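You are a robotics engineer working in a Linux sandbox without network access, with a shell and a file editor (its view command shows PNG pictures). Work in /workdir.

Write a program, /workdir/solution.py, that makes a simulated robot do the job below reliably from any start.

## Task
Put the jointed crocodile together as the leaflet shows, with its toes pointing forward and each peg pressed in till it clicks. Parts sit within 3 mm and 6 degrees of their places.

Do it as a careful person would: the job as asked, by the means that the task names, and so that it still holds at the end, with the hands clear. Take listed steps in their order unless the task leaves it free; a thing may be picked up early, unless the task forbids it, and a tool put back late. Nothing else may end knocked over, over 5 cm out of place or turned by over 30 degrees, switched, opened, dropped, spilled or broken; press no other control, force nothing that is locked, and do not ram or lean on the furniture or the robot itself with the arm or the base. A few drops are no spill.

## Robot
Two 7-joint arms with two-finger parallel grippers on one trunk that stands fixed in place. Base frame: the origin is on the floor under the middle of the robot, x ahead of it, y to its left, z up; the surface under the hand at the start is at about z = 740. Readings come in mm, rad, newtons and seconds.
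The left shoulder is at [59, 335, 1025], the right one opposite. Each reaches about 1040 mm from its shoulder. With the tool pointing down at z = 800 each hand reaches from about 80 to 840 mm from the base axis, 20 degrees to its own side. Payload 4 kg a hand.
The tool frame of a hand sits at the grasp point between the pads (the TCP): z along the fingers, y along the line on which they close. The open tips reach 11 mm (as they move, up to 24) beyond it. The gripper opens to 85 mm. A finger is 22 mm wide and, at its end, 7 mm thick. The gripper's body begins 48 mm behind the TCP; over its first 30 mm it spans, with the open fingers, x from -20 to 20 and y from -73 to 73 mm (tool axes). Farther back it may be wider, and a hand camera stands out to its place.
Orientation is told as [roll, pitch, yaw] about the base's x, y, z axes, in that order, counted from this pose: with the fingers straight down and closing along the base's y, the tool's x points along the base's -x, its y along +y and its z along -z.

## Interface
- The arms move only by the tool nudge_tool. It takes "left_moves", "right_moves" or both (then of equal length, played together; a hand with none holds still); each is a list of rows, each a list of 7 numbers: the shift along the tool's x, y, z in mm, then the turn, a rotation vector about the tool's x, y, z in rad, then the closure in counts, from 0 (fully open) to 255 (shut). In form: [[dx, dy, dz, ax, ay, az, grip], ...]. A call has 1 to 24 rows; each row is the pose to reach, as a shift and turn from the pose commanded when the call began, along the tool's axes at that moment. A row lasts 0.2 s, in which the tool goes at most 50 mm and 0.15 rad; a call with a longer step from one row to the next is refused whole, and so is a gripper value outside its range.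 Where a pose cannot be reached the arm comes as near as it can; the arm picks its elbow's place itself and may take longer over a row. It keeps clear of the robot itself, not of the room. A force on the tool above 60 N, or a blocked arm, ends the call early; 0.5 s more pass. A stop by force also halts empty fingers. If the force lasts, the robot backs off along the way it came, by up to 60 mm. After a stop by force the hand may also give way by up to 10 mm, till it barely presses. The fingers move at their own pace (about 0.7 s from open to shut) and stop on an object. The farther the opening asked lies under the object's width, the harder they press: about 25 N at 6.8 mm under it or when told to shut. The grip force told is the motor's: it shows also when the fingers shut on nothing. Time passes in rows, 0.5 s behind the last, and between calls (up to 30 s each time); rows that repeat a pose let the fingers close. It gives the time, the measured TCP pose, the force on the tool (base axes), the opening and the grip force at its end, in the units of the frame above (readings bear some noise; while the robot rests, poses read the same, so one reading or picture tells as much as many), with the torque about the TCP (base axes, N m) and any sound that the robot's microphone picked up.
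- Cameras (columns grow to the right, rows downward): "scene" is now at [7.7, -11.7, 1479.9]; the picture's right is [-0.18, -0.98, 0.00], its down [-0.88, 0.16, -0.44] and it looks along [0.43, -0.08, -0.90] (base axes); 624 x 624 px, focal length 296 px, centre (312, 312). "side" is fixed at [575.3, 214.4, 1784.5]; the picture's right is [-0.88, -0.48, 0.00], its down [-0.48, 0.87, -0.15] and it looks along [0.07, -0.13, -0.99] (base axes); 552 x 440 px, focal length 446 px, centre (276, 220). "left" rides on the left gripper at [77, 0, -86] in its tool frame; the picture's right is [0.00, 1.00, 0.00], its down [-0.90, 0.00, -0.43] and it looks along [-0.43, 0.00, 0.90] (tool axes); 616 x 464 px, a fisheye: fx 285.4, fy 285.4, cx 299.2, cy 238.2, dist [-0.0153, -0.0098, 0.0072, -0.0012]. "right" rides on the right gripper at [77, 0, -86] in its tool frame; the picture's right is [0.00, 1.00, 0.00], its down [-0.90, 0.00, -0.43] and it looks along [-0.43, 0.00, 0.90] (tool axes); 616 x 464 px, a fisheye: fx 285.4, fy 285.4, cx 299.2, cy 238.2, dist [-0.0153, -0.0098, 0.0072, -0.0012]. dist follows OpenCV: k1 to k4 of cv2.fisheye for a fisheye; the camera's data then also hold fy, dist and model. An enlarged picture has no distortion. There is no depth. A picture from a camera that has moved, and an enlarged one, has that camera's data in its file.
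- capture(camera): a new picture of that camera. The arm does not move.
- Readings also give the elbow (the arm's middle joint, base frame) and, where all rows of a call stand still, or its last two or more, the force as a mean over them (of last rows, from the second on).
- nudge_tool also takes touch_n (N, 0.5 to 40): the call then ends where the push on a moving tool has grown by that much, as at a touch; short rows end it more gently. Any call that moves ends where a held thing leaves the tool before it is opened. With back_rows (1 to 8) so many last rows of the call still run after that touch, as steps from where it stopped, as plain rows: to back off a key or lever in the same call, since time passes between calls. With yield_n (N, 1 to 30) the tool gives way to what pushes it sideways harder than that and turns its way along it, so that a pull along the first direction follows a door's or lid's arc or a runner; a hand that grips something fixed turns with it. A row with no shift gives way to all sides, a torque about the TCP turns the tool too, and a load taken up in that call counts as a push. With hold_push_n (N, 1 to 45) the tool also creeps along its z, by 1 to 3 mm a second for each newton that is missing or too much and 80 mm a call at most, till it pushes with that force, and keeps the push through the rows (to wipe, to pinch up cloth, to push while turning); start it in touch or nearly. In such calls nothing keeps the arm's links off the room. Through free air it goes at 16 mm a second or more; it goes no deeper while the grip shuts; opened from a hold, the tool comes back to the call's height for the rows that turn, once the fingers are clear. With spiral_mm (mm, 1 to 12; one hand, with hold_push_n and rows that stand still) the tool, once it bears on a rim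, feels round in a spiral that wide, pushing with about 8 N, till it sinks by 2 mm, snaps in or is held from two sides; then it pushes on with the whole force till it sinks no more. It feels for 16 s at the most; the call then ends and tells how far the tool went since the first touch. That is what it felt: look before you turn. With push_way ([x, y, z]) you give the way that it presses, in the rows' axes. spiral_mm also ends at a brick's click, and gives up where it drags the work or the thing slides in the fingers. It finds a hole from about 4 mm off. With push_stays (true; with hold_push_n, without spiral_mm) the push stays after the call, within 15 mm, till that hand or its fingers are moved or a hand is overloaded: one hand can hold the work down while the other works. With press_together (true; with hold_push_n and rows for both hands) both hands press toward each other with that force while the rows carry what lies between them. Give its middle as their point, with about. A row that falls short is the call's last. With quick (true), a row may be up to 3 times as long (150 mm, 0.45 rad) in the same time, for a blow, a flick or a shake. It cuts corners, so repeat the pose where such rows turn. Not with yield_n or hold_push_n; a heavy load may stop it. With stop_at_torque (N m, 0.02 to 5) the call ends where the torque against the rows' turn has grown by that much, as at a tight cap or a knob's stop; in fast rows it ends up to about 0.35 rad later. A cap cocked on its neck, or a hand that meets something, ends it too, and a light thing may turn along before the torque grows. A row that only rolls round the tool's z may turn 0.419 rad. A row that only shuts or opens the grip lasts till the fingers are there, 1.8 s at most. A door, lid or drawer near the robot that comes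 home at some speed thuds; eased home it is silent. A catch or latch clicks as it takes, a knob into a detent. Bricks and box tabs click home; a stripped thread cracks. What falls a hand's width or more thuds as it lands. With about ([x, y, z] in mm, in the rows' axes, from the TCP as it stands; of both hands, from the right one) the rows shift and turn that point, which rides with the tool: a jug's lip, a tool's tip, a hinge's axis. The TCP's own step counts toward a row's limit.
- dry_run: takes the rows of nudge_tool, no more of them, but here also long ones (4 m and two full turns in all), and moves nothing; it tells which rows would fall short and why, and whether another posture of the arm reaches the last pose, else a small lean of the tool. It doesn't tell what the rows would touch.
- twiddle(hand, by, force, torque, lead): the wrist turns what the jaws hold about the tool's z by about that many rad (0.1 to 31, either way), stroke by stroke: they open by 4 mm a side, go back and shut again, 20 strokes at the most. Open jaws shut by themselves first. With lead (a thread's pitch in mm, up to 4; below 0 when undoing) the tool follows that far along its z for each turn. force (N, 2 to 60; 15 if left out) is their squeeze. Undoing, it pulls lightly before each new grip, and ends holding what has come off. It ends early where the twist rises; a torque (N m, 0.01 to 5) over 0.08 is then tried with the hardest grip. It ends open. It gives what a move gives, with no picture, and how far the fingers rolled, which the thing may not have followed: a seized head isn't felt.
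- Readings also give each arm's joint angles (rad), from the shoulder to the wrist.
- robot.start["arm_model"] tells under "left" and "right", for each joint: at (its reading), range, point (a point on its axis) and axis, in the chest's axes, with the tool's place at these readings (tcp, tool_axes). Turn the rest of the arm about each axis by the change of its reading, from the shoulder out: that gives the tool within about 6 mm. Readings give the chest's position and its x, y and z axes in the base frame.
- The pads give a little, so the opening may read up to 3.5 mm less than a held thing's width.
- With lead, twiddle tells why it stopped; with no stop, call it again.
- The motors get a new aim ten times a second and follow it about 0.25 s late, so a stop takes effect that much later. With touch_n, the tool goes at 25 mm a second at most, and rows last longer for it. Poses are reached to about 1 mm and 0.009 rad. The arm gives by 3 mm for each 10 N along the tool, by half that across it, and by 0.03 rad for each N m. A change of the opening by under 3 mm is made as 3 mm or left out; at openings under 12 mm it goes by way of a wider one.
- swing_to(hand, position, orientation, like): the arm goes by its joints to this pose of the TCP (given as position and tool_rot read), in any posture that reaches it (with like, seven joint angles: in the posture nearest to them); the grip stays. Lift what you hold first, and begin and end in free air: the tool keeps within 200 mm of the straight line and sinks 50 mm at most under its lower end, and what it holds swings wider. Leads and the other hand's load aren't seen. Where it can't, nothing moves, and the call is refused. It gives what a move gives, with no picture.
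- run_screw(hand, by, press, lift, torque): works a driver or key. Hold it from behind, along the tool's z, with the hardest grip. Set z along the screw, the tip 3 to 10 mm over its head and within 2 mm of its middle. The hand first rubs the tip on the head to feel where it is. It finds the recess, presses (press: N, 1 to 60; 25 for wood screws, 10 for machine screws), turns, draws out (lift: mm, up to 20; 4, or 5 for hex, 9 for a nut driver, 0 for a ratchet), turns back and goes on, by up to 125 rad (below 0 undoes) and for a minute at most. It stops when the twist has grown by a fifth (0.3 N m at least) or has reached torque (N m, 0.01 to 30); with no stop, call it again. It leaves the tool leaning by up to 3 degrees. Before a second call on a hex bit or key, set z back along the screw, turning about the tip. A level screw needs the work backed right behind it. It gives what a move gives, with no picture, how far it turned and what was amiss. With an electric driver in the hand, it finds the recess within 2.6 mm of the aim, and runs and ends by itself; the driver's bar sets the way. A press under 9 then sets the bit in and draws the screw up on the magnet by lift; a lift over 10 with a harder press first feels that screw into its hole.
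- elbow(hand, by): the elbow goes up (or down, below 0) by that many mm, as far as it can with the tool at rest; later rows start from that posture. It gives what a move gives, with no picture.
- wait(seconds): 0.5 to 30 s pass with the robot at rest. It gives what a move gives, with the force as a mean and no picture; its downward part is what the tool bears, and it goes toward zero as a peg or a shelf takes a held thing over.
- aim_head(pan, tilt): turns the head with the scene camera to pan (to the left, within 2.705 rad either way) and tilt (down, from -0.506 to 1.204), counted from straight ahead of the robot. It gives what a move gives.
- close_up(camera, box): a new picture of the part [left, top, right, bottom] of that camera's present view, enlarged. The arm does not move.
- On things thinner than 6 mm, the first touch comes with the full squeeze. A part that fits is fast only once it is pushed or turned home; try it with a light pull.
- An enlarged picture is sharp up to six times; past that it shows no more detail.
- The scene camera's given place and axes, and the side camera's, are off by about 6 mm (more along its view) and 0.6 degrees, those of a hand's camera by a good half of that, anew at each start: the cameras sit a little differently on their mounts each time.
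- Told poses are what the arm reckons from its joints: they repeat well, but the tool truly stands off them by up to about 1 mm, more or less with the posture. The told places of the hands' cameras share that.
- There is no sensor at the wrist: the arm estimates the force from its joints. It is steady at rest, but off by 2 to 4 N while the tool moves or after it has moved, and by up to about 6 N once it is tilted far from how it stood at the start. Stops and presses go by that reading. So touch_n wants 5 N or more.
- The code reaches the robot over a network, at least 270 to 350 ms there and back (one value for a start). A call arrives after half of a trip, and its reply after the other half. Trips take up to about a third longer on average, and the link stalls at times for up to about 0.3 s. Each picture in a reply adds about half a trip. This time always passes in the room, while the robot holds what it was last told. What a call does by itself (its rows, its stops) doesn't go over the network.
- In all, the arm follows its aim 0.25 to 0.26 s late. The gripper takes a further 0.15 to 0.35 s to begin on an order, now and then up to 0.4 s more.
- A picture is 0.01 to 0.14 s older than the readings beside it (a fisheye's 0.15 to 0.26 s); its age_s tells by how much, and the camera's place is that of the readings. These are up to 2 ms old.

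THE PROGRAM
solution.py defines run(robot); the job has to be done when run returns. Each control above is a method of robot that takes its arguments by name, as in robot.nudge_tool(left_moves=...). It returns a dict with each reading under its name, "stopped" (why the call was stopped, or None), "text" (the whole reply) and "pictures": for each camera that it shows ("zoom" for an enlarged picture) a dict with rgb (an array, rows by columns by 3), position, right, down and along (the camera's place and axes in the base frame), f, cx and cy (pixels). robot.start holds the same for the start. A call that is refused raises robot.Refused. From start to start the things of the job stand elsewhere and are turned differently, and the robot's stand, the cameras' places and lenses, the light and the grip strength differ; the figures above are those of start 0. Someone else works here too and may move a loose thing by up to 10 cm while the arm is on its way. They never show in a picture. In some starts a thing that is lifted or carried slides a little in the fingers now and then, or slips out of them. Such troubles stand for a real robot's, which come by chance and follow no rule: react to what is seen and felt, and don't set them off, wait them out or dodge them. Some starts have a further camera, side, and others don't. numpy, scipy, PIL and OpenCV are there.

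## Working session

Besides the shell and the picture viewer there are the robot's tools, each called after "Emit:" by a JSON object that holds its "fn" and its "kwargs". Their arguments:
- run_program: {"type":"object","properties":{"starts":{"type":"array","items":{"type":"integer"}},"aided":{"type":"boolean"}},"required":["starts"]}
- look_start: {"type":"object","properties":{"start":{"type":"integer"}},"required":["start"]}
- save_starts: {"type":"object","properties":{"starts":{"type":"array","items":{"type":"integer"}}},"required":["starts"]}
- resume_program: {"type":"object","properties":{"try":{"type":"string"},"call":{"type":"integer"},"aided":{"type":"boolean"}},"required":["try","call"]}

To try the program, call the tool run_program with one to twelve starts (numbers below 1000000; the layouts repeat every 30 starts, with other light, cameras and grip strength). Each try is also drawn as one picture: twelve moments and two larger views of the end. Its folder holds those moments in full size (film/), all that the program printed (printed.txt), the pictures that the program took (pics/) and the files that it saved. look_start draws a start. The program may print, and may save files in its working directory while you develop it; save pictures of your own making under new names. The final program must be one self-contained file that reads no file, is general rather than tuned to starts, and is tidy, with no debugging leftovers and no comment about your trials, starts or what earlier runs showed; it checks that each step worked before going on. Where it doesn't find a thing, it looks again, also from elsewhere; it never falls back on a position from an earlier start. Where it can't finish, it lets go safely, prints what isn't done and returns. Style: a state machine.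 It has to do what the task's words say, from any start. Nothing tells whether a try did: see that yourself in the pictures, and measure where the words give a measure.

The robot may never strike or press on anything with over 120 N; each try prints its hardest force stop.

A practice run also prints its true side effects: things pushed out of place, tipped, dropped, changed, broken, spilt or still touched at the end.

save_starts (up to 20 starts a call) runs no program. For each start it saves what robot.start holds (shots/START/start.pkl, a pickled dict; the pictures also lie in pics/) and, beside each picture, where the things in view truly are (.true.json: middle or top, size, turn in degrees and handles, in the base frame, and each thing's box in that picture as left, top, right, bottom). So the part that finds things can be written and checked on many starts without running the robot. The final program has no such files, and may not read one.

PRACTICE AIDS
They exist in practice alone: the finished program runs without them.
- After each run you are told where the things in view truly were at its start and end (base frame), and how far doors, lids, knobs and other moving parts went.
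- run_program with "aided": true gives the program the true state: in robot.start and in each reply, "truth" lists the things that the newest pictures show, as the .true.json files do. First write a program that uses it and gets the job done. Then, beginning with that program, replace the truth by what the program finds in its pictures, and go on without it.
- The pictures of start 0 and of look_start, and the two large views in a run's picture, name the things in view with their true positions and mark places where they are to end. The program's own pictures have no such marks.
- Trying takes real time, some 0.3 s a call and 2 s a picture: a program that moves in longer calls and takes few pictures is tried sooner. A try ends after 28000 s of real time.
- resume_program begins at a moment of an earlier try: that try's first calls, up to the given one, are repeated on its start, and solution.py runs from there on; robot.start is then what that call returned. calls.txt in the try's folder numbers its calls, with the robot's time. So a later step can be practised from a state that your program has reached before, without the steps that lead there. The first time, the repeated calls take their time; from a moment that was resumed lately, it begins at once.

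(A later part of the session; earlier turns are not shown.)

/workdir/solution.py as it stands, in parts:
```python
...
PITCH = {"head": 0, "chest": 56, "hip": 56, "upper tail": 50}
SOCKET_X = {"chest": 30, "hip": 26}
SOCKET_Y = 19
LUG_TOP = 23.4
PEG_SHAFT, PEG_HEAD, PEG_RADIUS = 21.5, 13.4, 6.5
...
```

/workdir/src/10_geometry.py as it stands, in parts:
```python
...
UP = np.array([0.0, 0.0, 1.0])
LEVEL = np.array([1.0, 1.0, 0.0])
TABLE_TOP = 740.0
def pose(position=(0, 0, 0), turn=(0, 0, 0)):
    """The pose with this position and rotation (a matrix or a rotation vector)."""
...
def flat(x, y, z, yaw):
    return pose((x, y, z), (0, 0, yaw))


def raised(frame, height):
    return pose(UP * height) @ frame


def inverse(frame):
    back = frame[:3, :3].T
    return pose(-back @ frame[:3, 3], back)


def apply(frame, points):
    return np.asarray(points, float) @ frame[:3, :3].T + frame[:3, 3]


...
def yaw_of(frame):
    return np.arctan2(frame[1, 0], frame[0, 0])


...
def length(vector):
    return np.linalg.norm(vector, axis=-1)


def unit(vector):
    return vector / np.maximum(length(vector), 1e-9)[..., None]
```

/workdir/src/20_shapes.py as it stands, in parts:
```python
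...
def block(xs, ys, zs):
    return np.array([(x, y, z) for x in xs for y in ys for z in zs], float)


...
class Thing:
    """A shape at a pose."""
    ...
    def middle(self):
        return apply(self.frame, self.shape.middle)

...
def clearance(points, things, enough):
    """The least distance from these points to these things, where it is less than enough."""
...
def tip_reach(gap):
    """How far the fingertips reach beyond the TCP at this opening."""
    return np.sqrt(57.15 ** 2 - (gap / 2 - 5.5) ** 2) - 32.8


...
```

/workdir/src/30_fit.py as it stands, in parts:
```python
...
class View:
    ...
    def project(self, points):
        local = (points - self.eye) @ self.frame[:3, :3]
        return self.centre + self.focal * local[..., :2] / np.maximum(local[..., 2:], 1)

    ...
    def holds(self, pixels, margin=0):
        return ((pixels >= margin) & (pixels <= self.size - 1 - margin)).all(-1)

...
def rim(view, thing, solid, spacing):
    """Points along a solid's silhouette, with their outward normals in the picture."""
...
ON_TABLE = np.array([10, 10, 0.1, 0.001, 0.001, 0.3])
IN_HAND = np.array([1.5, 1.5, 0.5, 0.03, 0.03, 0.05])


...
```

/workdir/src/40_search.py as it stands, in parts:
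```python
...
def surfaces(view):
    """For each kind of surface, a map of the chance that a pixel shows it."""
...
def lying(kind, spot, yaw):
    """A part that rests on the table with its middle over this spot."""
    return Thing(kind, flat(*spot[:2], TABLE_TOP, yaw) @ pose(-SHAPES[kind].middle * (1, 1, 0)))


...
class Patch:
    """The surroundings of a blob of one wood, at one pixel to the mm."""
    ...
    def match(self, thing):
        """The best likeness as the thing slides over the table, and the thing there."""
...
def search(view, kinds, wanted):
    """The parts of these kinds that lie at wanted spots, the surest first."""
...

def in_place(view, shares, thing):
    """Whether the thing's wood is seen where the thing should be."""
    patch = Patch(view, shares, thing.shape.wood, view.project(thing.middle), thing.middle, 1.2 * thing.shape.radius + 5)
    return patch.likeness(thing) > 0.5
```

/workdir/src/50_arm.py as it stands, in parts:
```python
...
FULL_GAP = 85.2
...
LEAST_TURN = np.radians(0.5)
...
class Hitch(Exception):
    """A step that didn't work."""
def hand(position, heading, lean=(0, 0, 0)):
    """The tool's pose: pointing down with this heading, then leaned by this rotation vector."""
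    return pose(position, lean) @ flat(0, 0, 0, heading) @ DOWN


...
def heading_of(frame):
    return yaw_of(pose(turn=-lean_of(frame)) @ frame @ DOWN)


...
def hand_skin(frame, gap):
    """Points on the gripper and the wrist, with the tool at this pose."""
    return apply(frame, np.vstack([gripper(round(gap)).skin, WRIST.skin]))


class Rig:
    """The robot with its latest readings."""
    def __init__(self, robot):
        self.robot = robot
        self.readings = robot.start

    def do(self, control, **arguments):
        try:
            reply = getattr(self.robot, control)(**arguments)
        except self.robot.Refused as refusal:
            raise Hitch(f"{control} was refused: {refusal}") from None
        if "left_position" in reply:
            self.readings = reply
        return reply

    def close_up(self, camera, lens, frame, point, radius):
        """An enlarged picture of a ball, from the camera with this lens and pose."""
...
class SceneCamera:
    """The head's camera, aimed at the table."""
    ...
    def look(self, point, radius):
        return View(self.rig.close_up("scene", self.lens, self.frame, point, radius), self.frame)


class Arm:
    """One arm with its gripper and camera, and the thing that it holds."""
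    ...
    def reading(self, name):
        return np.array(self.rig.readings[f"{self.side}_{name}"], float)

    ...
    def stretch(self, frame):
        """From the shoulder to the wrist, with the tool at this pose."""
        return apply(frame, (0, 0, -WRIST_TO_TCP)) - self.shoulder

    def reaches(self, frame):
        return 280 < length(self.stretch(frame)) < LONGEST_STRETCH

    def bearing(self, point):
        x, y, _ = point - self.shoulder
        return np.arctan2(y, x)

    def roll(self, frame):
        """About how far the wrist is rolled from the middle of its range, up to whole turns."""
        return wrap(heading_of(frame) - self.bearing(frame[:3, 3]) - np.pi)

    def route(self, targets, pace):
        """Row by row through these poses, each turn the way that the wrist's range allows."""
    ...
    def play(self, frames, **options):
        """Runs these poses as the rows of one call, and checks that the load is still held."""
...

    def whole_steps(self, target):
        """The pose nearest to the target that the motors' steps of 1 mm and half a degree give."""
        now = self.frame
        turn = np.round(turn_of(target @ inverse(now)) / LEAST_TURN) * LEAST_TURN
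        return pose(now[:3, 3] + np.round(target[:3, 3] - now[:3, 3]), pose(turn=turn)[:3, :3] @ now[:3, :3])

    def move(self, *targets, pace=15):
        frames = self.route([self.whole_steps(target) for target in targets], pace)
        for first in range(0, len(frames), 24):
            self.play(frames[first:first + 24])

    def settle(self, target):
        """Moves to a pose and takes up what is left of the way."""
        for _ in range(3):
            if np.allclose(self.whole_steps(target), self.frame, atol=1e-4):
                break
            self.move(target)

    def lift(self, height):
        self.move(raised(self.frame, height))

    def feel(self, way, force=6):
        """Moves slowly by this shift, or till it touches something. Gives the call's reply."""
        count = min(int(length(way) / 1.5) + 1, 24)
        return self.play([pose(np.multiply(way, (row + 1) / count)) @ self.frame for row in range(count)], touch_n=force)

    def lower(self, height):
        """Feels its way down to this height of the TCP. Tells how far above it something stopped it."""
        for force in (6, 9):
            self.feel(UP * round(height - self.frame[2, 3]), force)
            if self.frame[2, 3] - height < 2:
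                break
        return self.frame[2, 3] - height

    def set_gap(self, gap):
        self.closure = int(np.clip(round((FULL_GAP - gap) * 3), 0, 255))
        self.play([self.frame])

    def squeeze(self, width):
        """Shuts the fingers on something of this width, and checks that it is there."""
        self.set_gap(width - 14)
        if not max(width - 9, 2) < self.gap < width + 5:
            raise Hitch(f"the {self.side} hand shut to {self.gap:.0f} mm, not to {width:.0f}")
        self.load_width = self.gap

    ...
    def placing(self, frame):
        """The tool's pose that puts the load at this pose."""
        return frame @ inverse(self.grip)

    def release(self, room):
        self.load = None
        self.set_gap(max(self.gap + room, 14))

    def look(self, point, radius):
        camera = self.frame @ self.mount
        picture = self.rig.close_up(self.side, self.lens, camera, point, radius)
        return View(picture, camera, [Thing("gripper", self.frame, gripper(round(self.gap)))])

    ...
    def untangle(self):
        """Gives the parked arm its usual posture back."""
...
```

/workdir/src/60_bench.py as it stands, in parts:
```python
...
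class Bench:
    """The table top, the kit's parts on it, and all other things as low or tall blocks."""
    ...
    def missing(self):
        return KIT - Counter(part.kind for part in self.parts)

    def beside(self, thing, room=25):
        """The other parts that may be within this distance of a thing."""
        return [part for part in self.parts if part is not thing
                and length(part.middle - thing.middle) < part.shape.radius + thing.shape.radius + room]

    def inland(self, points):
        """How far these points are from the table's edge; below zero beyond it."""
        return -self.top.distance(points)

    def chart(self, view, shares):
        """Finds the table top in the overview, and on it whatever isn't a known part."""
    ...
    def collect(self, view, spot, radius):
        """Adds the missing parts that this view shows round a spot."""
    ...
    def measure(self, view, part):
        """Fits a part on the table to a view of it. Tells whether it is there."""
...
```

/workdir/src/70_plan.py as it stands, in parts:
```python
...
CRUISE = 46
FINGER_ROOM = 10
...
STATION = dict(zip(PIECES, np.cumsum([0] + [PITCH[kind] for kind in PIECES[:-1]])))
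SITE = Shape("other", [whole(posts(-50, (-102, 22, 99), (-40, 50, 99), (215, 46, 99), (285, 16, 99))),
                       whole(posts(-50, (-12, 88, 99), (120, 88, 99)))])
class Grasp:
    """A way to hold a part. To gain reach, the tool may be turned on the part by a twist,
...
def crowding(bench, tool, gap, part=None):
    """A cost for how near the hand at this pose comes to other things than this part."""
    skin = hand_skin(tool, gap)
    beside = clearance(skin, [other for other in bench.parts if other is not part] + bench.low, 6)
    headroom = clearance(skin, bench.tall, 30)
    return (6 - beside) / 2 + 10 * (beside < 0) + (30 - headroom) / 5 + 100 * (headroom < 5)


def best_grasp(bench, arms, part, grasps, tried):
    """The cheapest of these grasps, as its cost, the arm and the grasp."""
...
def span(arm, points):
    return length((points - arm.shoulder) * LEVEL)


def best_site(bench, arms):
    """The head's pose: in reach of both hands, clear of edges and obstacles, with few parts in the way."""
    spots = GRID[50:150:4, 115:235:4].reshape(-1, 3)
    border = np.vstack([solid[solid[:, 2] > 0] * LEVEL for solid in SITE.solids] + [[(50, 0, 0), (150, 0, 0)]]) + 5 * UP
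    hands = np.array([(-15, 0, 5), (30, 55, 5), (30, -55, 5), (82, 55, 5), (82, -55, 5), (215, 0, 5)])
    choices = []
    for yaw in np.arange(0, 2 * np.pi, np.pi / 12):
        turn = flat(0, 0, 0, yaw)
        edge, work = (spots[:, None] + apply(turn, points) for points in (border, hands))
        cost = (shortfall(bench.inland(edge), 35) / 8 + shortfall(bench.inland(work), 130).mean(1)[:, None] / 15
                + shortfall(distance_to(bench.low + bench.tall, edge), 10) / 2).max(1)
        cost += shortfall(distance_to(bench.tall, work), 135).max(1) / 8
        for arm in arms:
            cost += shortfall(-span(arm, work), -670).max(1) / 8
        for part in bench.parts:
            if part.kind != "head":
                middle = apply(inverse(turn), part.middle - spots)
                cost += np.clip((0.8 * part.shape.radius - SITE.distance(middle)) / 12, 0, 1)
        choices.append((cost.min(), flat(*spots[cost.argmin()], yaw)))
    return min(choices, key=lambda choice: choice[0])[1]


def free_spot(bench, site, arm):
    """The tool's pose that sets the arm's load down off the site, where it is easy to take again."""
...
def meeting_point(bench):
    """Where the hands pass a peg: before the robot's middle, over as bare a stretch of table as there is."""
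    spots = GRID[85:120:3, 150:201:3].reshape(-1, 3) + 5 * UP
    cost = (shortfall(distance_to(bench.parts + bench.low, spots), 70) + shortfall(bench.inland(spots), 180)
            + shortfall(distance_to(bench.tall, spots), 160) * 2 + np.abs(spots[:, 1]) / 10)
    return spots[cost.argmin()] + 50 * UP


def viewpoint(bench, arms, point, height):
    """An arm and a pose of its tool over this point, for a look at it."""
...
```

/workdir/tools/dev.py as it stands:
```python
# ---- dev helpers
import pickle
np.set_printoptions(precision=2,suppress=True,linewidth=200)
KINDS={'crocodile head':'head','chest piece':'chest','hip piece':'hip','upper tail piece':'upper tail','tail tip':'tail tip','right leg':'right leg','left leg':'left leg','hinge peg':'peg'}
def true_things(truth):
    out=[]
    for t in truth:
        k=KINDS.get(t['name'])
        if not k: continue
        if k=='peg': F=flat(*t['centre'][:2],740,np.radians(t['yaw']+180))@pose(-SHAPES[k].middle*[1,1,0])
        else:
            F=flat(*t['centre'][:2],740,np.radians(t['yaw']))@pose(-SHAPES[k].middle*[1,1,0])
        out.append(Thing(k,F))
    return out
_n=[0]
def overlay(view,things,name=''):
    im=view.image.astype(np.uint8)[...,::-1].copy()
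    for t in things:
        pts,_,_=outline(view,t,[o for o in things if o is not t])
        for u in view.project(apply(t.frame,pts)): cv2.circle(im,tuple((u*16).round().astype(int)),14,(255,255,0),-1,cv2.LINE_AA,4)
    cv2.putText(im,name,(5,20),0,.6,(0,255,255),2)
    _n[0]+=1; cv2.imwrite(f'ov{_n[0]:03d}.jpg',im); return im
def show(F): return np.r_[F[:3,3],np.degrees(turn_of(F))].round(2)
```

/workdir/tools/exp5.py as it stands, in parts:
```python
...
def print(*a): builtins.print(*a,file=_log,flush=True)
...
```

```bash
cd /workdir; python3 - <<'E'
s=open('src/40_search.py').read()
i=s.index('def in_place')
s=s[:i]+'''def in_place(view, shares, thing):
    """Whether the thing's wood is seen where the thing should be."""
    patch = Patch(view, shares, thing.shape.wood, view.project(thing.middle), thing.middle, 1.2 * thing.shape.radius + 15)
    likeness, found = patch.match(thing)
    return likeness > 0.33 and length(found.middle - thing.middle) < 5

'''
open('src/40_search.py','w').write(s)
s=open('src/70_plan.py').read()
s=s.replace('''    border = np.vstack([solid[solid[:, 2] > 0] * LEVEL for solid in SITE.solids] + [[(50, 0, 0), (150, 0, 0)]]) + 5 * UP
''','''    border = block(np.arange(-102, 290, 14), np.arange(-88, 89, 11), [5])
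    border = border[np.abs(SITE.distance(border) + 4) < 7]
''')
open('src/70_plan.py','w').write(s)
s=open('src/50_arm.py').read()
s=s.replace('''        self.readings = robot.start

''','''        self.readings = robot.start
        self.clicks = 0

''')
s=s.replace('''            self.readings = reply
        return reply
''','''            self.readings = reply
        self.clicks += "heard: snap" in reply["text"]
        return reply
''')
s=s.replace('''    def lift(self, height):''','''    def aim(self, target, point):
        """Like settle, but gives up a little heading where that brings this point of the load nearer its place."""
        local = apply(self.grip, point)
        goal = apply(target, local)
        choices = []
        for steps in range(-3, 4):
            frame = self.whole_steps(flat(*goal, steps * LEAST_TURN) @ pose(-goal) @ target)
            choices.append((length((apply(frame, local) - goal) * LEVEL) + 0.04 * abs(steps), frame))
        self.settle(min(choices, key=lambda choice: choice[0])[1])

    def lift(self, height):''')
s=s.replace('''        """Moves slowly by this shift, or till it touches something. Gives the call's reply."""
        count = min(int(length(way) / 1.5) + 1, 24)
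        return self.play([pose(np.multiply(way, (row + 1) / count)) @ self.frame for row in range(count)], touch_n=force)
''','''        """Moves slowly by this shift, or till it touches something. Tells how much of the way is left."""
        start, way = self.frame, np.round(way)
        count = min(int(length(way) / 1.5) + 1, 24)
        self.play([pose(way * (row + 1) / count) @ start for row in range(count)], touch_n=force)
        return (start[:3, 3] + way - self.frame[:3, 3]) @ unit(way)
''')
s=s.replace('''    def lower(self, height):
        """Feels its way down to this height of the TCP. Tells how far above it something stopped it."""
        for force in (6, 9):
            self.feel(UP * round(height - self.frame[2, 3]), force)
            if self.frame[2, 3] - height < 2:
                break
        return self.frame[2, 3] - height
''','''    def lower(self, height, beyond=0):
        """Feels its way down to this height of the TCP, and this far beyond. Tells whether it got to the height."""
        return any(self.feel(UP * (height - beyond - self.frame[2, 3]), force) < beyond + 3 for force in (6, 9))
''')
s=s.replace("        return reply\n\n    def whole_steps","\n    def whole_steps")
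open('src/50_arm.py','w').write(s)
E
cat > src/80_crew.py <<'E'
# ---------------------------------------------------------------------------
# What the two arms do on the bench
# ---------------------------------------------------------------------------

LOOSE_FIT = np.array([3, 3, 5, 0.02, 0.02, 0.1])
IN_HAND = np.array([1.5, 1.5, 0.3, 0.003, 0.003, 0.05])
PEG_IN_HAND = np.array([1.5, 1.5, 1.5, 0.04, 0.04, 0.04])
PEG_TIP = (-PEG_SHAFT, 0, PEG_RADIUS)
KNOB = (0, 0, 11)


def hinge(piece):
    """The point on the table under a piece's rear hole."""
    return apply(piece.frame, (PITCH[piece.kind], 0, 0))


def socket(piece, leg_kind):
    """The pose of a leg of this kind in the piece."""
    return piece.frame @ pose((SOCKET_X[piece.kind], LEGS[leg_kind] * SOCKET_Y, 0))


def pinned(piece):
    """The pose of a peg that is home in the piece's front hole."""
    return raised(piece.frame, LUG_TOP) @ inverse(PEG_AXIS)


def at_height(frame, height):
    return raised(frame, height - frame[2, 3])


class Crew:
    """The two arms and the bench. Each method either does its step or raises a Hitch."""

    def __init__(self, rig, bench):
        self.rig = rig
        self.bench = bench
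        self.arms = [Arm(rig, side) for side in ("left", "right")]

    def other(self, arm):
        return next(other for other in self.arms if other is not arm)

    def rise(self, arm):
        """Goes straight up till hand and load pass over the parts."""
        skins = [hand_skin(arm.frame, arm.gap)] + ([arm.load.skin] if arm.load else [])
        height = TABLE_TOP + CRUISE - np.vstack(skins)[:, 2].min()
        if height > 4:
            arm.lift(height)

    def travel(self, arm, target):
        """Takes a hand to a pose over the parts, by a way that keeps clear of tall things."""
        other = self.other(arm)
        if not (other.parked or other.load):
            self.park(other)
        self.rise(arm)
        first, last = (pose(-130 * unit(frame[:3, 3] * LEVEL)) @ frame for frame in (arm.frame, target))
        best = (-np.inf, None)
        for way in ([target], [last, target], [first, target], [first, last, target]):
            skins = [hand_skin(frame, arm.gap)[::3] for frame in arm.route(way, 40)]
            headroom = clearance(np.vstack(skins), self.bench.tall, 25)
            if headroom > best[0] + 2:
                best = (headroom, way)
            if headroom >= 25:
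                break
        arm.move(*best[1], pace=28 if arm.load else 45)

    def park(self, arm):
        """Takes a hand up and aside, out of the scene camera's view of the table."""
        if not arm.parked:
            self.rise(arm)
            back = pose(-min(130, length(arm.frame[:2, 3]) / 5) * unit(arm.frame[:3, 3] * LEVEL)) @ arm.frame
            arm.move(at_height(back, max(back[2, 3], 870)), arm.rest, pace=45)
        arm.untangle()

    def hover(self, point, height, arms=None):
        """Brings a hand's camera over a point. Gives that arm, or None if none gets there."""
        cost, arm, tool = viewpoint(self.bench, arms or self.arms, point, height)
        if cost > 50:
            return None
        self.travel(arm, tool)
        if arm.gap < 80:
            arm.set_gap(FULL_GAP)
        return arm

    def sees(self, arm, part):
        """Measures a part on the table with a hand's camera. Tells whether it is there."""
        return any(self.bench.measure(arm.look(part.middle, part.shape.radius + margin), part) for margin in (15, 50))

    def locate(self, arm, *parts):
        for part in parts:
            if not self.sees(arm, part):
                raise Hitch(f"the {part.kind} isn't where it was")

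    def touch_table(self, arm):
        """Learns the table's height as this arm reckons it."""
        spot = meeting_point(self.bench)
        contact = TABLE_TOP + tip_reach(0)
        self.travel(arm, hand((*spot[:2], contact + CRUISE), arm.bearing(spot) + np.pi))
        arm.set_gap(0)
        arm.lift(20 - CRUISE)
        arm.lower(contact + 5, beyond=20)
        error = arm.frame[2, 3] - contact
        self.rise(arm)
        if abs(error) > 12:
            raise Hitch(f"the {arm.side} hand didn't feel the table where it should be")
        arm.height_error += error

    def calibrate(self, arm):
        """Finds how the hand's camera truly sits, from five views of one part."""
        stands = [(-1.6, (20, 0), 80), (-0.8, (50, 50), 150), (0, (30, -30), 65), (0.8, (50, 0), 150), (1.6, (20, 20), 75)]
        choices = []
        for part in self.bench.parts:
            tools = [hand((*part.middle[:2], TABLE_TOP + height), arm.bearing(part.middle) + np.pi + turn)
                     @ pose((-x, -y, 0)) for turn, (x, y), height in stands]
            cost = sum(100 * (not arm.reaches(tool)) + crowding(self.bench, tool, FULL_GAP) for tool in tools)
            choices.append((cost + span(arm, part.middle) / 200 + 200 / part.shape.radius, part, tools))
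        _, part, tools = min(choices, key=lambda choice: choice[0])
        sightings, spot = [], part.middle
        arm.set_gap(FULL_GAP)
        for tool in tools:
            self.travel(arm, tool)
            view = arm.look(spot, part.shape.radius + (15 if sightings else 35))
            for guess in search(view, [part.kind], lambda place: length(place - spot) < 50)[:1]:
                found, support = refine(view, guess, [], LOOSE_FIT)
                if support > 0.5:
                    sightings.append((view, found))
                    spot = guess.middle
        if len(sightings) < 4:
            raise Hitch(f"the {arm.side} camera lost sight of the {part.kind}")
        fix, discord = hand_eye(sightings, lying(part.kind, spot, yaw_of(sightings[-1][1].frame)))
        if discord > 0.7:
            raise Hitch(f"the {arm.side} camera's views of the {part.kind} disagree")
        arm.mount = arm.mount @ fix
        arm.calibrated = True

    def pick(self, arm, part, grasp):
        """Takes a part off the table, and notes how it sits in the hand."""
        self.travel(arm, raised(part.frame @ grasp.tool, CRUISE))
        arm.set_gap(grasp.opening)
        self.locate(arm, part)
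        tool = part.frame @ grasp.tool
        if length((tool - arm.frame)[:2, 3]) > 12:
            raise Hitch(f"the {part.kind} has moved")
        arm.settle(raised(tool, 27))
        if not arm.lower(tool[2, 3]):
            raise Hitch(f"the fingers met something on their way down to the {part.kind}")
        arm.squeeze(grasp.width)
        self.bench.measure(arm.look(part.middle, part.shape.radius + 15), part)
        arm.hold(part)
        self.rise(arm)

    def set_down(self, arm, tool):
        """Puts the load on the table, with the tool at this pose."""
        part = arm.load
        self.travel(arm, raised(tool, CRUISE))
        arm.settle(raised(tool, 27))
        if not arm.lower(tool[2, 3] + 3, beyond=8):
            raise Hitch(f"something is under the {part.kind}")
        arm.release(FINGER_ROOM)
        self.rise(arm)
        self.locate(arm, part)

    def check_load(self, arm, view):
        """Measures anew how the load sits in the hand."""
        slack = PEG_IN_HAND if arm.load.kind == "peg" else IN_HAND
        found, support = refine(view, arm.load, self.bench.beside(arm.load, 60), slack, (4, 2, 0.8))
        if support < 0.5:
            raise Hitch(f"the {arm.load.kind} has slid in the fingers")
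        arm.load.frame = found.frame
        arm.hold(arm.load)

    def compare(self, arm, piece):
        """Measures the load and the piece that it goes to, in one picture."""
        radius = (length(piece.middle - arm.load.middle) + piece.shape.radius + arm.load.shape.radius) / 2
        view = arm.look((piece.middle + arm.load.middle) / 2, radius)
        self.check_load(arm, view)
        if not self.bench.measure(view, piece):
            raise Hitch(f"the {piece.kind} isn't where it was")

    def join(self, arm, front, yaw):
        """Slides the load's upper lug over the lower lug of the piece in front."""
        piece = arm.load

        def behind(distance):
            return arm.placing(flat(*hinge(front), yaw) @ pose((distance, 0, 0)))

        self.travel(arm, raised(behind(16), CRUISE))
        self.compare(arm, front)
        arm.settle(raised(behind(16), 27))
        if not arm.lower(behind(16)[2, 3] + 2, beyond=6):
            raise Hitch(f"something is under the {piece.kind}")
        piece.frame = at_height(piece.frame, TABLE_TOP)
        arm.hold(piece)
        arm.lift(1)
        self.compare(arm, front)
        arm.settle(at_height(behind(15), arm.frame[2, 3]))
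        for _ in range(3):
            arm.feel((behind(0) - arm.frame)[:3, 3] * LEVEL)
            self.compare(arm, front)
            if length((piece.frame[:3, 3] - hinge(front)) * LEVEL) < 0.8:
                break
        arm.lift(-1)
        arm.release(FINGER_ROOM)
        self.rise(arm)
        self.locate(arm, front, piece)

    def hand_over(self, giver):
        """Passes a peg that is held by its shaft to the other hand, which takes its head from above."""
        taker, peg = self.other(giver), giver.load
        slant = hand((0, 0, 0), giver.sign * np.pi / 2, (-giver.sign * np.pi / 4, 0, 0))
        offer = pose(meeting_point(self.bench) - (slant @ giver.grip @ PEG_AXIS)[:3, 3]) @ slant
        self.travel(giver, hand(offer[:3, 3] + 15 * UP, heading_of(offer)))
        giver.move(offer)
        self.check_load(giver, giver.look(peg.middle, 35))
        axis = peg.frame @ PEG_AXIS
        inward = -axis[:3, 2]
        ahead = unit(np.array([1, 0, 0]) - inward * inward[0])
        hold = pose(apply(axis, (0, 0, 2 + tip_reach(13))), np.column_stack([ahead, np.cross(inward, ahead), inward]))
        taker.set_gap(27)
        self.travel(taker, hold @ pose((0, 0, -100)))
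        taker.settle(hold @ pose((0, 0, -30)))
        if taker.feel((hold - taker.frame)[:3, 3], 8) > 3:
            raise Hitch("the hands touched before the peg was reached")
        taker.squeeze(2 * PEG_RADIUS)
        taker.hold(peg)
        giver.release(14)
        giver.move(giver.frame @ pose((0, 0, -30)), raised(giver.frame @ pose((0, 0, -110)), -20))
        self.park(giver)
        return taker

    def insert(self, arm, piece):
        """Stands the peg over the piece's front hole and pushes it in, harder and harder till it clicks."""
        peg, clicks = arm.load, self.rig.clicks

        def over(height, heading):
            tool = hand((0, 0, 0), heading)
            tool = pose(turn=np.cross((tool @ arm.grip)[:3, 0], UP)) @ tool
            return pose(piece.frame[:3, 3] + UP * (LUG_TOP + height) - apply(tool @ arm.grip, PEG_TIP)) @ tool

        heading = min(yaw_of(piece.frame) + np.array([-0.5, 0.5]) * np.pi,
                      key=lambda way: crowding(self.bench, over(25, way), 13, peg) + abs(arm.roll(over(25, way))) / 3)
        arm.move(hand(arm.frame[:3, 3] + 25 * UP, heading_of(arm.frame)))
        self.travel(arm, over(25, heading))
        self.compare(arm, piece)
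        arm.settle(over(4, heading))
        self.locate(arm, piece)
        arm.settle(over(4, heading))
        bottom = over(-PEG_SHAFT, heading)[2, 3]
        for force in (12, 22, 36):
            left = arm.feel(UP * (bottom - 6 - arm.frame[2, 3]), force) - 6
            if self.rig.clicks > clicks:
                break
            if left > PEG_SHAFT - 2:
                raise Hitch("the peg missed its hole")
        arm.release(12)
        peg.frame = raised(pinned(piece), max(left, 0))

    def press(self, arm, piece):
        """Presses with shut fingers on a peg that stands in the piece. Tells whether it is then home."""
        clicks, top = self.rig.clicks, TABLE_TOP + LUG_TOP + PEG_HEAD + tip_reach(0)
        arm.set_gap(0)
        arm.settle(hand((*piece.frame[:2, 3], top + PEG_SHAFT + 4), heading_of(arm.frame)))
        arm.feel(-UP * (PEG_SHAFT + 8))
        arm.play([arm.frame] * 15, hold_push_n=45)
        arm.feel(UP * 3)
        return self.rig.clicks > clicks or arm.frame[2, 3] < top + 1

    def add_leg(self, arm, piece):
        """Lowers the leg's knob into its socket, with a new look and a new try where it meets the rim."""
        leg = arm.load

        def over(height, offset=0):
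            return arm.placing(socket(piece, leg.kind) @ pose((offset, 0, height)))

        self.travel(arm, over(CRUISE))
        self.compare(arm, piece)
        for offset in (0, 0, 0.5, -0.5):
            arm.settle(over(22))
            self.compare(arm, piece)
            arm.aim(over(22, offset), KNOB)
            arm.feel(-UP * 27)
            if leg.frame[2, 3] < TABLE_TOP + 3:
                break
            arm.lift(TABLE_TOP + 22 - leg.frame[2, 3])
        else:
            raise Hitch(f"the {leg.kind} didn't go into its socket")
        arm.release(8)
        self.rise(arm)
        self.locate(arm, piece, leg)

E
cat > src/90_job.py <<'E'
# ---------------------------------------------------------------------------
# The job as a state machine
# ---------------------------------------------------------------------------

State = Enum("State", "SURVEY CALIBRATE PLAN MOVE_ASIDE PICK PLACE_HEAD JOIN PIN PRESS ADD_LEG INSPECT RECOVER "
                      "GIVE_UP DONE")
MOST_HITCHES_IN_A_ROW = 8
MOST_STEPS = 400


def near(frame, place, distance, degrees):
    off = inverse(place) @ frame
    return length(off[:3, 3]) < distance and abs(yaw_of(off)) < np.radians(degrees)


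class Job:
    """Each state is a method of its name that gives the next state."""

    def __init__(self, robot):
        self.rig = Rig(robot)
        self.bench = Bench()
        self.crew = Crew(self.rig, self.bench)
        self.camera = None
        self.calibrated = False
        self.site = None
        self.pegs = []
        self.pegs_home = 0
        self.wanted = []
        self.arm = None
        self.tried = Counter()
        self.progress = 0
        self.hitches = 0

    def run(self):
        state = State.SURVEY
        for _ in range(MOST_STEPS):
            try:
                state = getattr(self, state.name.lower())()
            except Hitch as hitch:
                print(f"{state.name}: {hitch}")
                self.hitches += 1
                state = State.RECOVER if self.hitches < MOST_HITCHES_IN_A_ROW else State.GIVE_UP
            if state is State.DONE:
                return
        self.give_up()

    # What has been done, as told by where the parts are

    def body(self):
        """The pieces that are in their places, from the head on."""
        pieces = []
        for kind in PIECES:
            piece = self.bench.part(kind)
            if piece is None or self.site is None:
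                break
            if pieces:
                place, distance = flat(*hinge(pieces[-1]), yaw_of(self.site)), 1.5
            else:
                place, distance = self.site, 12
            if not (0 < len(self.pegs) >= len(pieces) or near(piece.frame, place, distance, 5)):
                break
            pieces.append(piece)
        return pieces

    def sockets(self):
        """For each socket of the body: the piece, the kind of leg that it takes, and the leg in it if any."""
        pieces = [piece for piece in self.body() if piece.kind in SOCKET_X]
        return [(piece, kind, next((leg for leg in self.bench.parts
                                    if leg.kind == kind and near(leg.frame, socket(piece, kind), 3, 10)), None))
                for piece in pieces for kind in LEGS]

    def loose(self):
        placed = self.body() + self.pegs + [leg for _, _, leg in self.sockets() if leg]
        return [part for part in self.bench.parts if part not in placed]

    # The states

    def survey(self):
        """Checks the parts' places in an overview, and looks closer, at last with the hands, for what isn't seen."""
        bench = self.bench
        for arm in self.crew.arms:
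            self.crew.park(arm)
        self.camera = self.camera or SceneCamera(self.rig)
        overview = self.camera.look((600, 0, TABLE_TOP), 560)
        shares = surfaces(overview)
        lost = [part for part in bench.parts if part not in self.pegs and not in_place(overview, shares, part)]
        bench.parts = [part for part in bench.parts if part not in lost]
        bench.chart(overview, shares)
        spots = [part.middle for part in lost] + [spot for spot in TILES if bench.inland(spot) > -150]
        for spot in spots:
            if bench.missing():
                bench.collect(self.camera.look(spot, 185), spot, 170)
        bench.chart(overview, shares)
        for spot in spots:
            if bench.missing() and (arm := self.crew.hover(spot, 200)):
                bench.collect(arm.look(spot, 190), spot, 180)
        for peg, kind in zip(self.pegs, PIECES[1:]):
            if bench.part(kind):
                peg.frame = pinned(bench.part(kind))
        return State.PLAN if self.calibrated else State.CALIBRATE

    def calibrate(self):
        """Sets the hands' cameras right, and then the scene camera by what they measure."""
        if len(self.bench.parts) < 4:
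            raise Hitch("too few parts are seen")
        for arm in self.crew.arms:
            if not arm.calibrated:
                self.crew.touch_table(arm)
                self.crew.calibrate(arm)
        believed, true = [], []
        for part in sorted(self.bench.parts, key=lambda part: part.middle[1]):
            before = part.middle
            if part.kind != "peg" and (arm := self.crew.hover(before, 110)) and self.crew.sees(arm, part):
                believed.append(before)
                true.append(part.middle)
        if len(true) < 3:
            raise Hitch("the hands' cameras saw too few parts")
        self.camera.frame = true_camera(self.camera.frame, believed, true)
        self.calibrated = True
        return State.SURVEY

    def plan(self):
        """Chooses the next step, in the leaflet's order."""
        if self.site is None:
            self.site = best_site(self.bench, self.crew.arms)
        body = self.body()
        if body:
            self.site = body[0].frame
        empty = [kind for _, kind, leg in self.sockets() if not leg]
        progress = len(body) + self.pegs_home + len(self.sockets()) - len(empty)
        if progress > self.progress:
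            self.progress, self.hitches = progress, 0
            self.tried.clear()
        if len(self.pegs) > self.pegs_home:
            return State.PRESS
        if len(body) > len(self.pegs) + 1:
            kinds = ["peg"]
        else:
            kinds = PIECES[len(body):][:1] or empty
        if not kinds:
            return State.INSPECT
        self.wanted = [part for part in self.loose() if part.kind in kinds]
        if not self.wanted:
            raise Hitch(f"no loose {kinds[0]} is seen")
        site = Thing("site", self.site, SITE)
        in_the_way = [part for part in self.loose() if site.distance(part.skin).min() < 0]
        if len(in_the_way) == 1 and in_the_way[0] in self.wanted:
            self.wanted = in_the_way
        elif in_the_way:
            self.wanted = [part for part in in_the_way if part not in self.wanted] or in_the_way
            return State.MOVE_ASIDE
        return State.PICK

    def take(self, grasps_of, most):
        """Picks up the wanted part that is easiest to take, unless that costs more than this."""
        choices = [(*best_grasp(self.bench, self.crew.arms, part, grasps_of(part.kind), self.tried), part)
                   for part in self.wanted]
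        cost, arm, grasp, part = min(choices, key=lambda choice: choice[0])
        if cost > most:
            return None
        self.tried[arm.side, grasp.name] += 1
        self.crew.pick(arm, part, grasp)
        self.arm = arm
        return part

    def move_aside(self):
        """Brings a part that is in the way, far off or hemmed in to a free spot."""
        part = self.take(all_grasps, 60)
        if not part:
            raise Hitch(f"the {self.wanted[0].kind} can't be reached")
        self.crew.set_down(self.arm, free_spot(self.bench, self.site, self.arm))
        self.tried = Counter({key: count for key, count in self.tried.items() if key[1][0] != part.kind})
        return State.SURVEY

    def pick(self):
        part = self.take(lambda kind: [Grasp(kind)], 7)
        if not part:
            return State.MOVE_ASIDE
        return {"head": State.PLACE_HEAD, "peg": State.PIN}.get(part.kind, State.ADD_LEG if part.kind in LEGS else State.JOIN)

    def place_head(self):
        self.crew.set_down(self.arm, self.arm.placing(self.site))
        if not self.body():
            raise Hitch("the head isn't at its place")
        return State.SURVEY

    def join(self):
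        piece = self.arm.load
        self.crew.join(self.arm, self.bench.part(PIECES[PIECES.index(piece.kind) - 1]), yaw_of(self.site))
        if piece not in self.body():
            raise Hitch(f"the {piece.kind}'s hole isn't over the one below")
        return State.SURVEY

    def pin(self):
        peg, piece, clicks = self.arm.load, self.bench.part(PIECES[len(self.pegs) + 1]), self.rig.clicks
        self.arm = self.crew.hand_over(self.arm)
        self.crew.insert(self.arm, piece)
        self.pegs.append(peg)
        self.pegs_home += self.rig.clicks > clicks
        self.crew.rise(self.arm)
        self.crew.locate(self.arm, piece, self.bench.part(PIECES[len(self.pegs) - 1]))
        return State.SURVEY

    def press(self):
        piece = self.bench.part(PIECES[len(self.pegs)])
        arm = piece and self.crew.hover(piece.frame[:3, 3], 95)
        if not arm:
            raise Hitch("the peg that stands out can't be reached")
        self.crew.locate(arm, piece)
        if not self.crew.press(arm, piece):
            raise Hitch(f"the peg in the {piece.kind} didn't click")
        self.pegs_home += 1
        return State.SURVEY

    def add_leg(self):
        leg = self.arm.load
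        self.crew.add_leg(self.arm, next(piece for piece, kind, seated in self.sockets() if kind == leg.kind and not seated))
        if leg in self.loose():
            raise Hitch(f"the {leg.kind} isn't in its socket")
        return State.SURVEY

    def inspect(self):
        for arm in self.crew.arms:
            self.crew.park(arm)
        print("The crocodile is put together.")
        return State.DONE

    def recover(self):
        """Sets down what the hands still hold, and starts afresh from a survey."""
        for arm in sorted(self.crew.arms, key=lambda arm: arm.load is not None):
            if arm.load:
                self.crew.rise(arm)
                self.crew.set_down(arm, free_spot(self.bench, self.site, arm))
            elif not arm.parked:
                arm.release(FINGER_ROOM)
                self.crew.park(arm)
        return State.SURVEY

    def give_up(self):
        print("Not done.")
        return State.DONE


def run(robot):
    Job(robot).run()
E
python3 - <<'E'
s=open('/workdir/src/30_fit.py').read()
s=s.replace("IN_HAND = np.array([1.5, 1.5, 0.5, 0.03, 0.03, 0.05])\n","")
open('/workdir/src/30_fit.py','w').write(s)
E
cat > tools/log.py <<'E'
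# ---- dev logging (not part of the final program)
import time as _time, traceback as _tb
_L=open('log.txt','w',buffering=1); _S={'n':0,'t0':_time.time(),'view':None,'job':None,'truth':{}}
def log(*a): print(f"[{_S['n']:4d} {float(_S['job'].rig.readings['t']) if _S['job'] else 0:6.0f}]",*a,file=_L)
def _wrap(cls,name,after=None,before=None):
    f=getattr(cls,name)
    def g(self,*a,**k):
        c=before(self,*a,**k) if before else None
        r=f(self,*a,**k)
        if after: after(self,r,c,*a,**k)
        return r
    setattr(cls,name,g)
def _do(self,r,c,control,**k):
    _S['n']+=1
    h=[l for l in r['text'].split('\n') if l.startswith('heard') or 'out of reach' in l]
    st=r.get('stopped')
    if h or (st and 'as much as was asked' not in st): log('   !',control,(st or '')[:200],[x[:200] for x in h])
    if control=='swing_to': log('   swing_to',k['hand'])
    if 'truth' in r: _S['truth']=r['truth']
_wrap(Rig,'do',_do)
def _look(self,r,c,*a): _S['view']=r
_wrap(Arm,'look',_look); _wrap(SceneCamera,'look',_look)
def snap(name):
    v=_S['view']
    if v is not None:
        overlay(v,[p for p in _S['job'].bench.parts if v.holds(v.project(p.middle),-150)],f"{_S['n']} {name}"); log('   picture',_n[0])
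_refine=refine
def refine(view,thing,others,slack,reaches=(3,1.5,.8)):
    f,s=_refine(view,thing,others,slack,reaches); _S['support']=s; return f,s
def _meas(self,r,c,view,part):
    d=show(inverse(c)@part.frame); log(f"   measure {part.kind} {r} s={_S['support']:.2f} d={d[[0,1,5]]}")
    if _S['support']<.65: snap('measure '+part.kind)
_wrap(Bench,'measure',_meas,lambda s,v,p:p.frame)
def _cl0(self,arm,view):
    f,s=_refine(view,arm.load,self.bench.beside(arm.load,60),np.array([3,3,3,.08,.08,.08]),(4,2,.8))
    return arm.load.frame,show(inverse(arm.load.frame)@f.frame),s
def _cl(self,r,c,arm,view):
    log(f"   load {arm.load.kind} s={_S['support']:.2f} d={show(inverse(c[0])@arm.load.frame)} free={c[1]} {c[2]:.2f}")
    if _S['support']<.65: snap('load')
_wrap(Crew,'check_load',_cl,_cl0)
_wrap(Arm,'feel',lambda s,r,c,way,force=6: log(f"   feel {s.side} {np.round(way,1)} {force}N left {r:.1f}",*( ['load z',round(s.load.frame[2,3]-740,1)] if s.load else [])))
_wrap(Arm,'squeeze',lambda s,r,c,w: log(f"   squeeze {w} -> {s.gap} force {s.reading('gripper_force')}"))
_wrap(Crew,'pick',None,lambda s,arm,part,g: log(f"  pick {arm.side} {g.name} effort {g.effort:.1f} at {show(part.frame)[[0,1,5]]} stretch {length(arm.stretch(part.frame@g.tool)):.0f} crowd {crowding(s.bench,part.frame@g.tool,g.opening,part):.1f}"))
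_wrap(Crew,'set_down',lambda s,r,c,arm,tool: log('  joints',arm.reading('joint angles')),lambda s,arm,tool: log(f"  set_down at {show(tool@arm.grip)[[0,1,5]]}"))
_wrap(Crew,'touch_table',lambda s,r,c,arm: log('  table',arm.side,round(arm.height_error,2)))
_hand_eye=hand_eye
def hand_eye(s,t):
    f,d=_hand_eye(s,t); log('  hand_eye',t.kind,len(s),show(f),round(d,2)); return f,d
_true_camera=true_camera
def true_camera(c,b,t):
    f=_true_camera(c,b,t); r=length(np.cross(unit(apply(inverse(c),b)),apply(inverse(f),t))); log('  scene fix',show(inverse(c)@f),r.round(1)); return f
_wrap(Bench,'collect',lambda s,r,c,v,spot,rad: log(f"   collect {np.round(spot[:2])} +{[(p.kind,*p.middle[:2].round().tolist()) for p in s.parts[c:]] if c>5 else len(s.parts)-c} missing {dict(s.missing()) if len(s.parts)>9 else '..'}"),lambda s,*a:len(s.parts))
def report(job):
    b=job.body()
    if b: log('  body',[show(inverse(b[0].frame@pose((STATION[p.kind],0,0)))@p.frame)[[0,1,5]].round(1).tolist() for p in b[1:]],'legs',[show(inverse(socket(p,k))@l.frame)[[0,1,5]].round(1).tolist() for p,k,l in job.sockets() if l])
def _state(name):
    f=getattr(Job,name)
    def g(self):
        _S['job']=self
        if name!='plan': log(name.upper(),f"(real {_time.time()-_S['t0']:.0f})")
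        try: r=f(self)
        except Hitch as h: log('HITCH',h); snap('hitch'); raise
        except Exception: log(_tb.format_exc()); raise
        if name in('join','pin','add_leg','inspect','straighten'): report(self)
        if name in('survey',): pickle.dump({k:v for k,v in dict(parts=[(p.kind,p.frame) for p in self.bench.parts],site=self.site,pegs=[self.bench.parts.index(p) for p in self.pegs],home=self.pegs_home,cam=self.camera.frame,mounts=[a.mount for a in self.crew.arms],errors=[a.height_error for a in self.crew.arms]).items()},open(f"state{_S['n']:04d}.pkl",'wb'))
        return r
    setattr(Job,name,g)
for _s in State:
    if _s is not State.DONE: _state(_s.name.lower())
E
tools/build.sh tools/dev.py tools/log.py && python3 tools/t10.py >/dev/null
```

```text
1706 solution.py
```

Emit:
{"fn": "run_program", "kwargs": {"starts": [25]}}

```text
start 25: the program ran to its end; ended at 1673 s after 922 calls; force stops 0; side effects: none; picture: runs/019_start25/film.png
truly, at the start (base frame, mm): crocodile head middle [378.0, 279.0, 752.0], turned -72.0 degrees; chest piece middle [334.0, -164.0, 752.0], turned 159.0 degrees; hip piece middle [394.0, 103.0, 752.0], turned 60.0 degrees; upper tail piece middle [518.0, 241.0, 752.0], turned 90.0 degrees; tail tip middle [443.0, -51.0, 752.0], turned -54.0 degrees; right leg middle [521.0, -51.0, 750.0], turned 0.0 degrees; left leg middle [616.0, 89.0, 750.0], turned -93.0 degrees; right leg middle [602.0, -93.0, 750.0], turned 61.0 degrees; left leg middle [431.0, -146.0, 750.0], turned 111.0 degrees; hinge peg middle [621.0, -169.0, 746.0], turned 38.0 degrees; hinge peg middle [316.0, 19.0, 746.0], turned -107.0 degrees; hinge peg middle [602.0, -18.0, 746.0], turned -73.0 degrees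; hinge peg middle [322.0, -241.0, 746.0], turned 126.0 degrees; jointed crocodile leaflet middle [849.0, 124.0, 873.0], turned -95.0 degrees; top frame middle [649.0, 565.0, 747.0], turned -87.0 degrees
truly, at the end (base frame, mm): crocodile head middle [351.0, 221.0, 752.0], turned -45.0 degrees; chest piece middle [401.0, 172.0, 752.0], turned -46.0 degrees; hip piece middle [439.0, 131.0, 752.0], turned -45.0 degrees; upper tail piece middle [477.0, 94.0, 752.0], turned -45.0 degrees; tail tip middle [524.0, 48.0, 752.0], turned -45.0 degrees; right leg middle [532.0, 14.0, 756.0], turned -67.0 degrees; left leg middle [404.0, 102.0, 750.0], turned -45.0 degrees; right leg middle [434.0, 204.0, 750.0], turned -46.0 degrees; left leg middle [368.0, 139.0, 750.0], turned -45.0 degrees; hinge peg middle [459.0, 112.0, 760.0], turned -48.0 degrees; hinge peg middle [381.0, 191.0, 760.0], turned 147.0 degrees; hinge peg middle [495.0, 77.0, 761.0], turned -41.0 degrees; hinge peg middle [420.0, 151.0, 760.0], turned -47.0 degrees; top frame middle [649.0, 565.0, 747.0], turned -87.0 degrees; pierced panel middle [581.0, 710.0, 797.0], turned -90.0 degrees
MOVE_ASIDE: the hip left the left hand
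PIN: the peg left the left hand
ADD_LEG: the right leg left the right hand
PLAN: no loose right leg is seen
PLAN: no loose right leg is seen
PLAN: no loose right leg is seen
PLAN: no loose right leg is seen
PLAN: no loose right leg is seen
PLAN: no loose right leg is seen
PLAN: no loose right leg is seen
PLAN: no loose right leg is seen
Not done.
```

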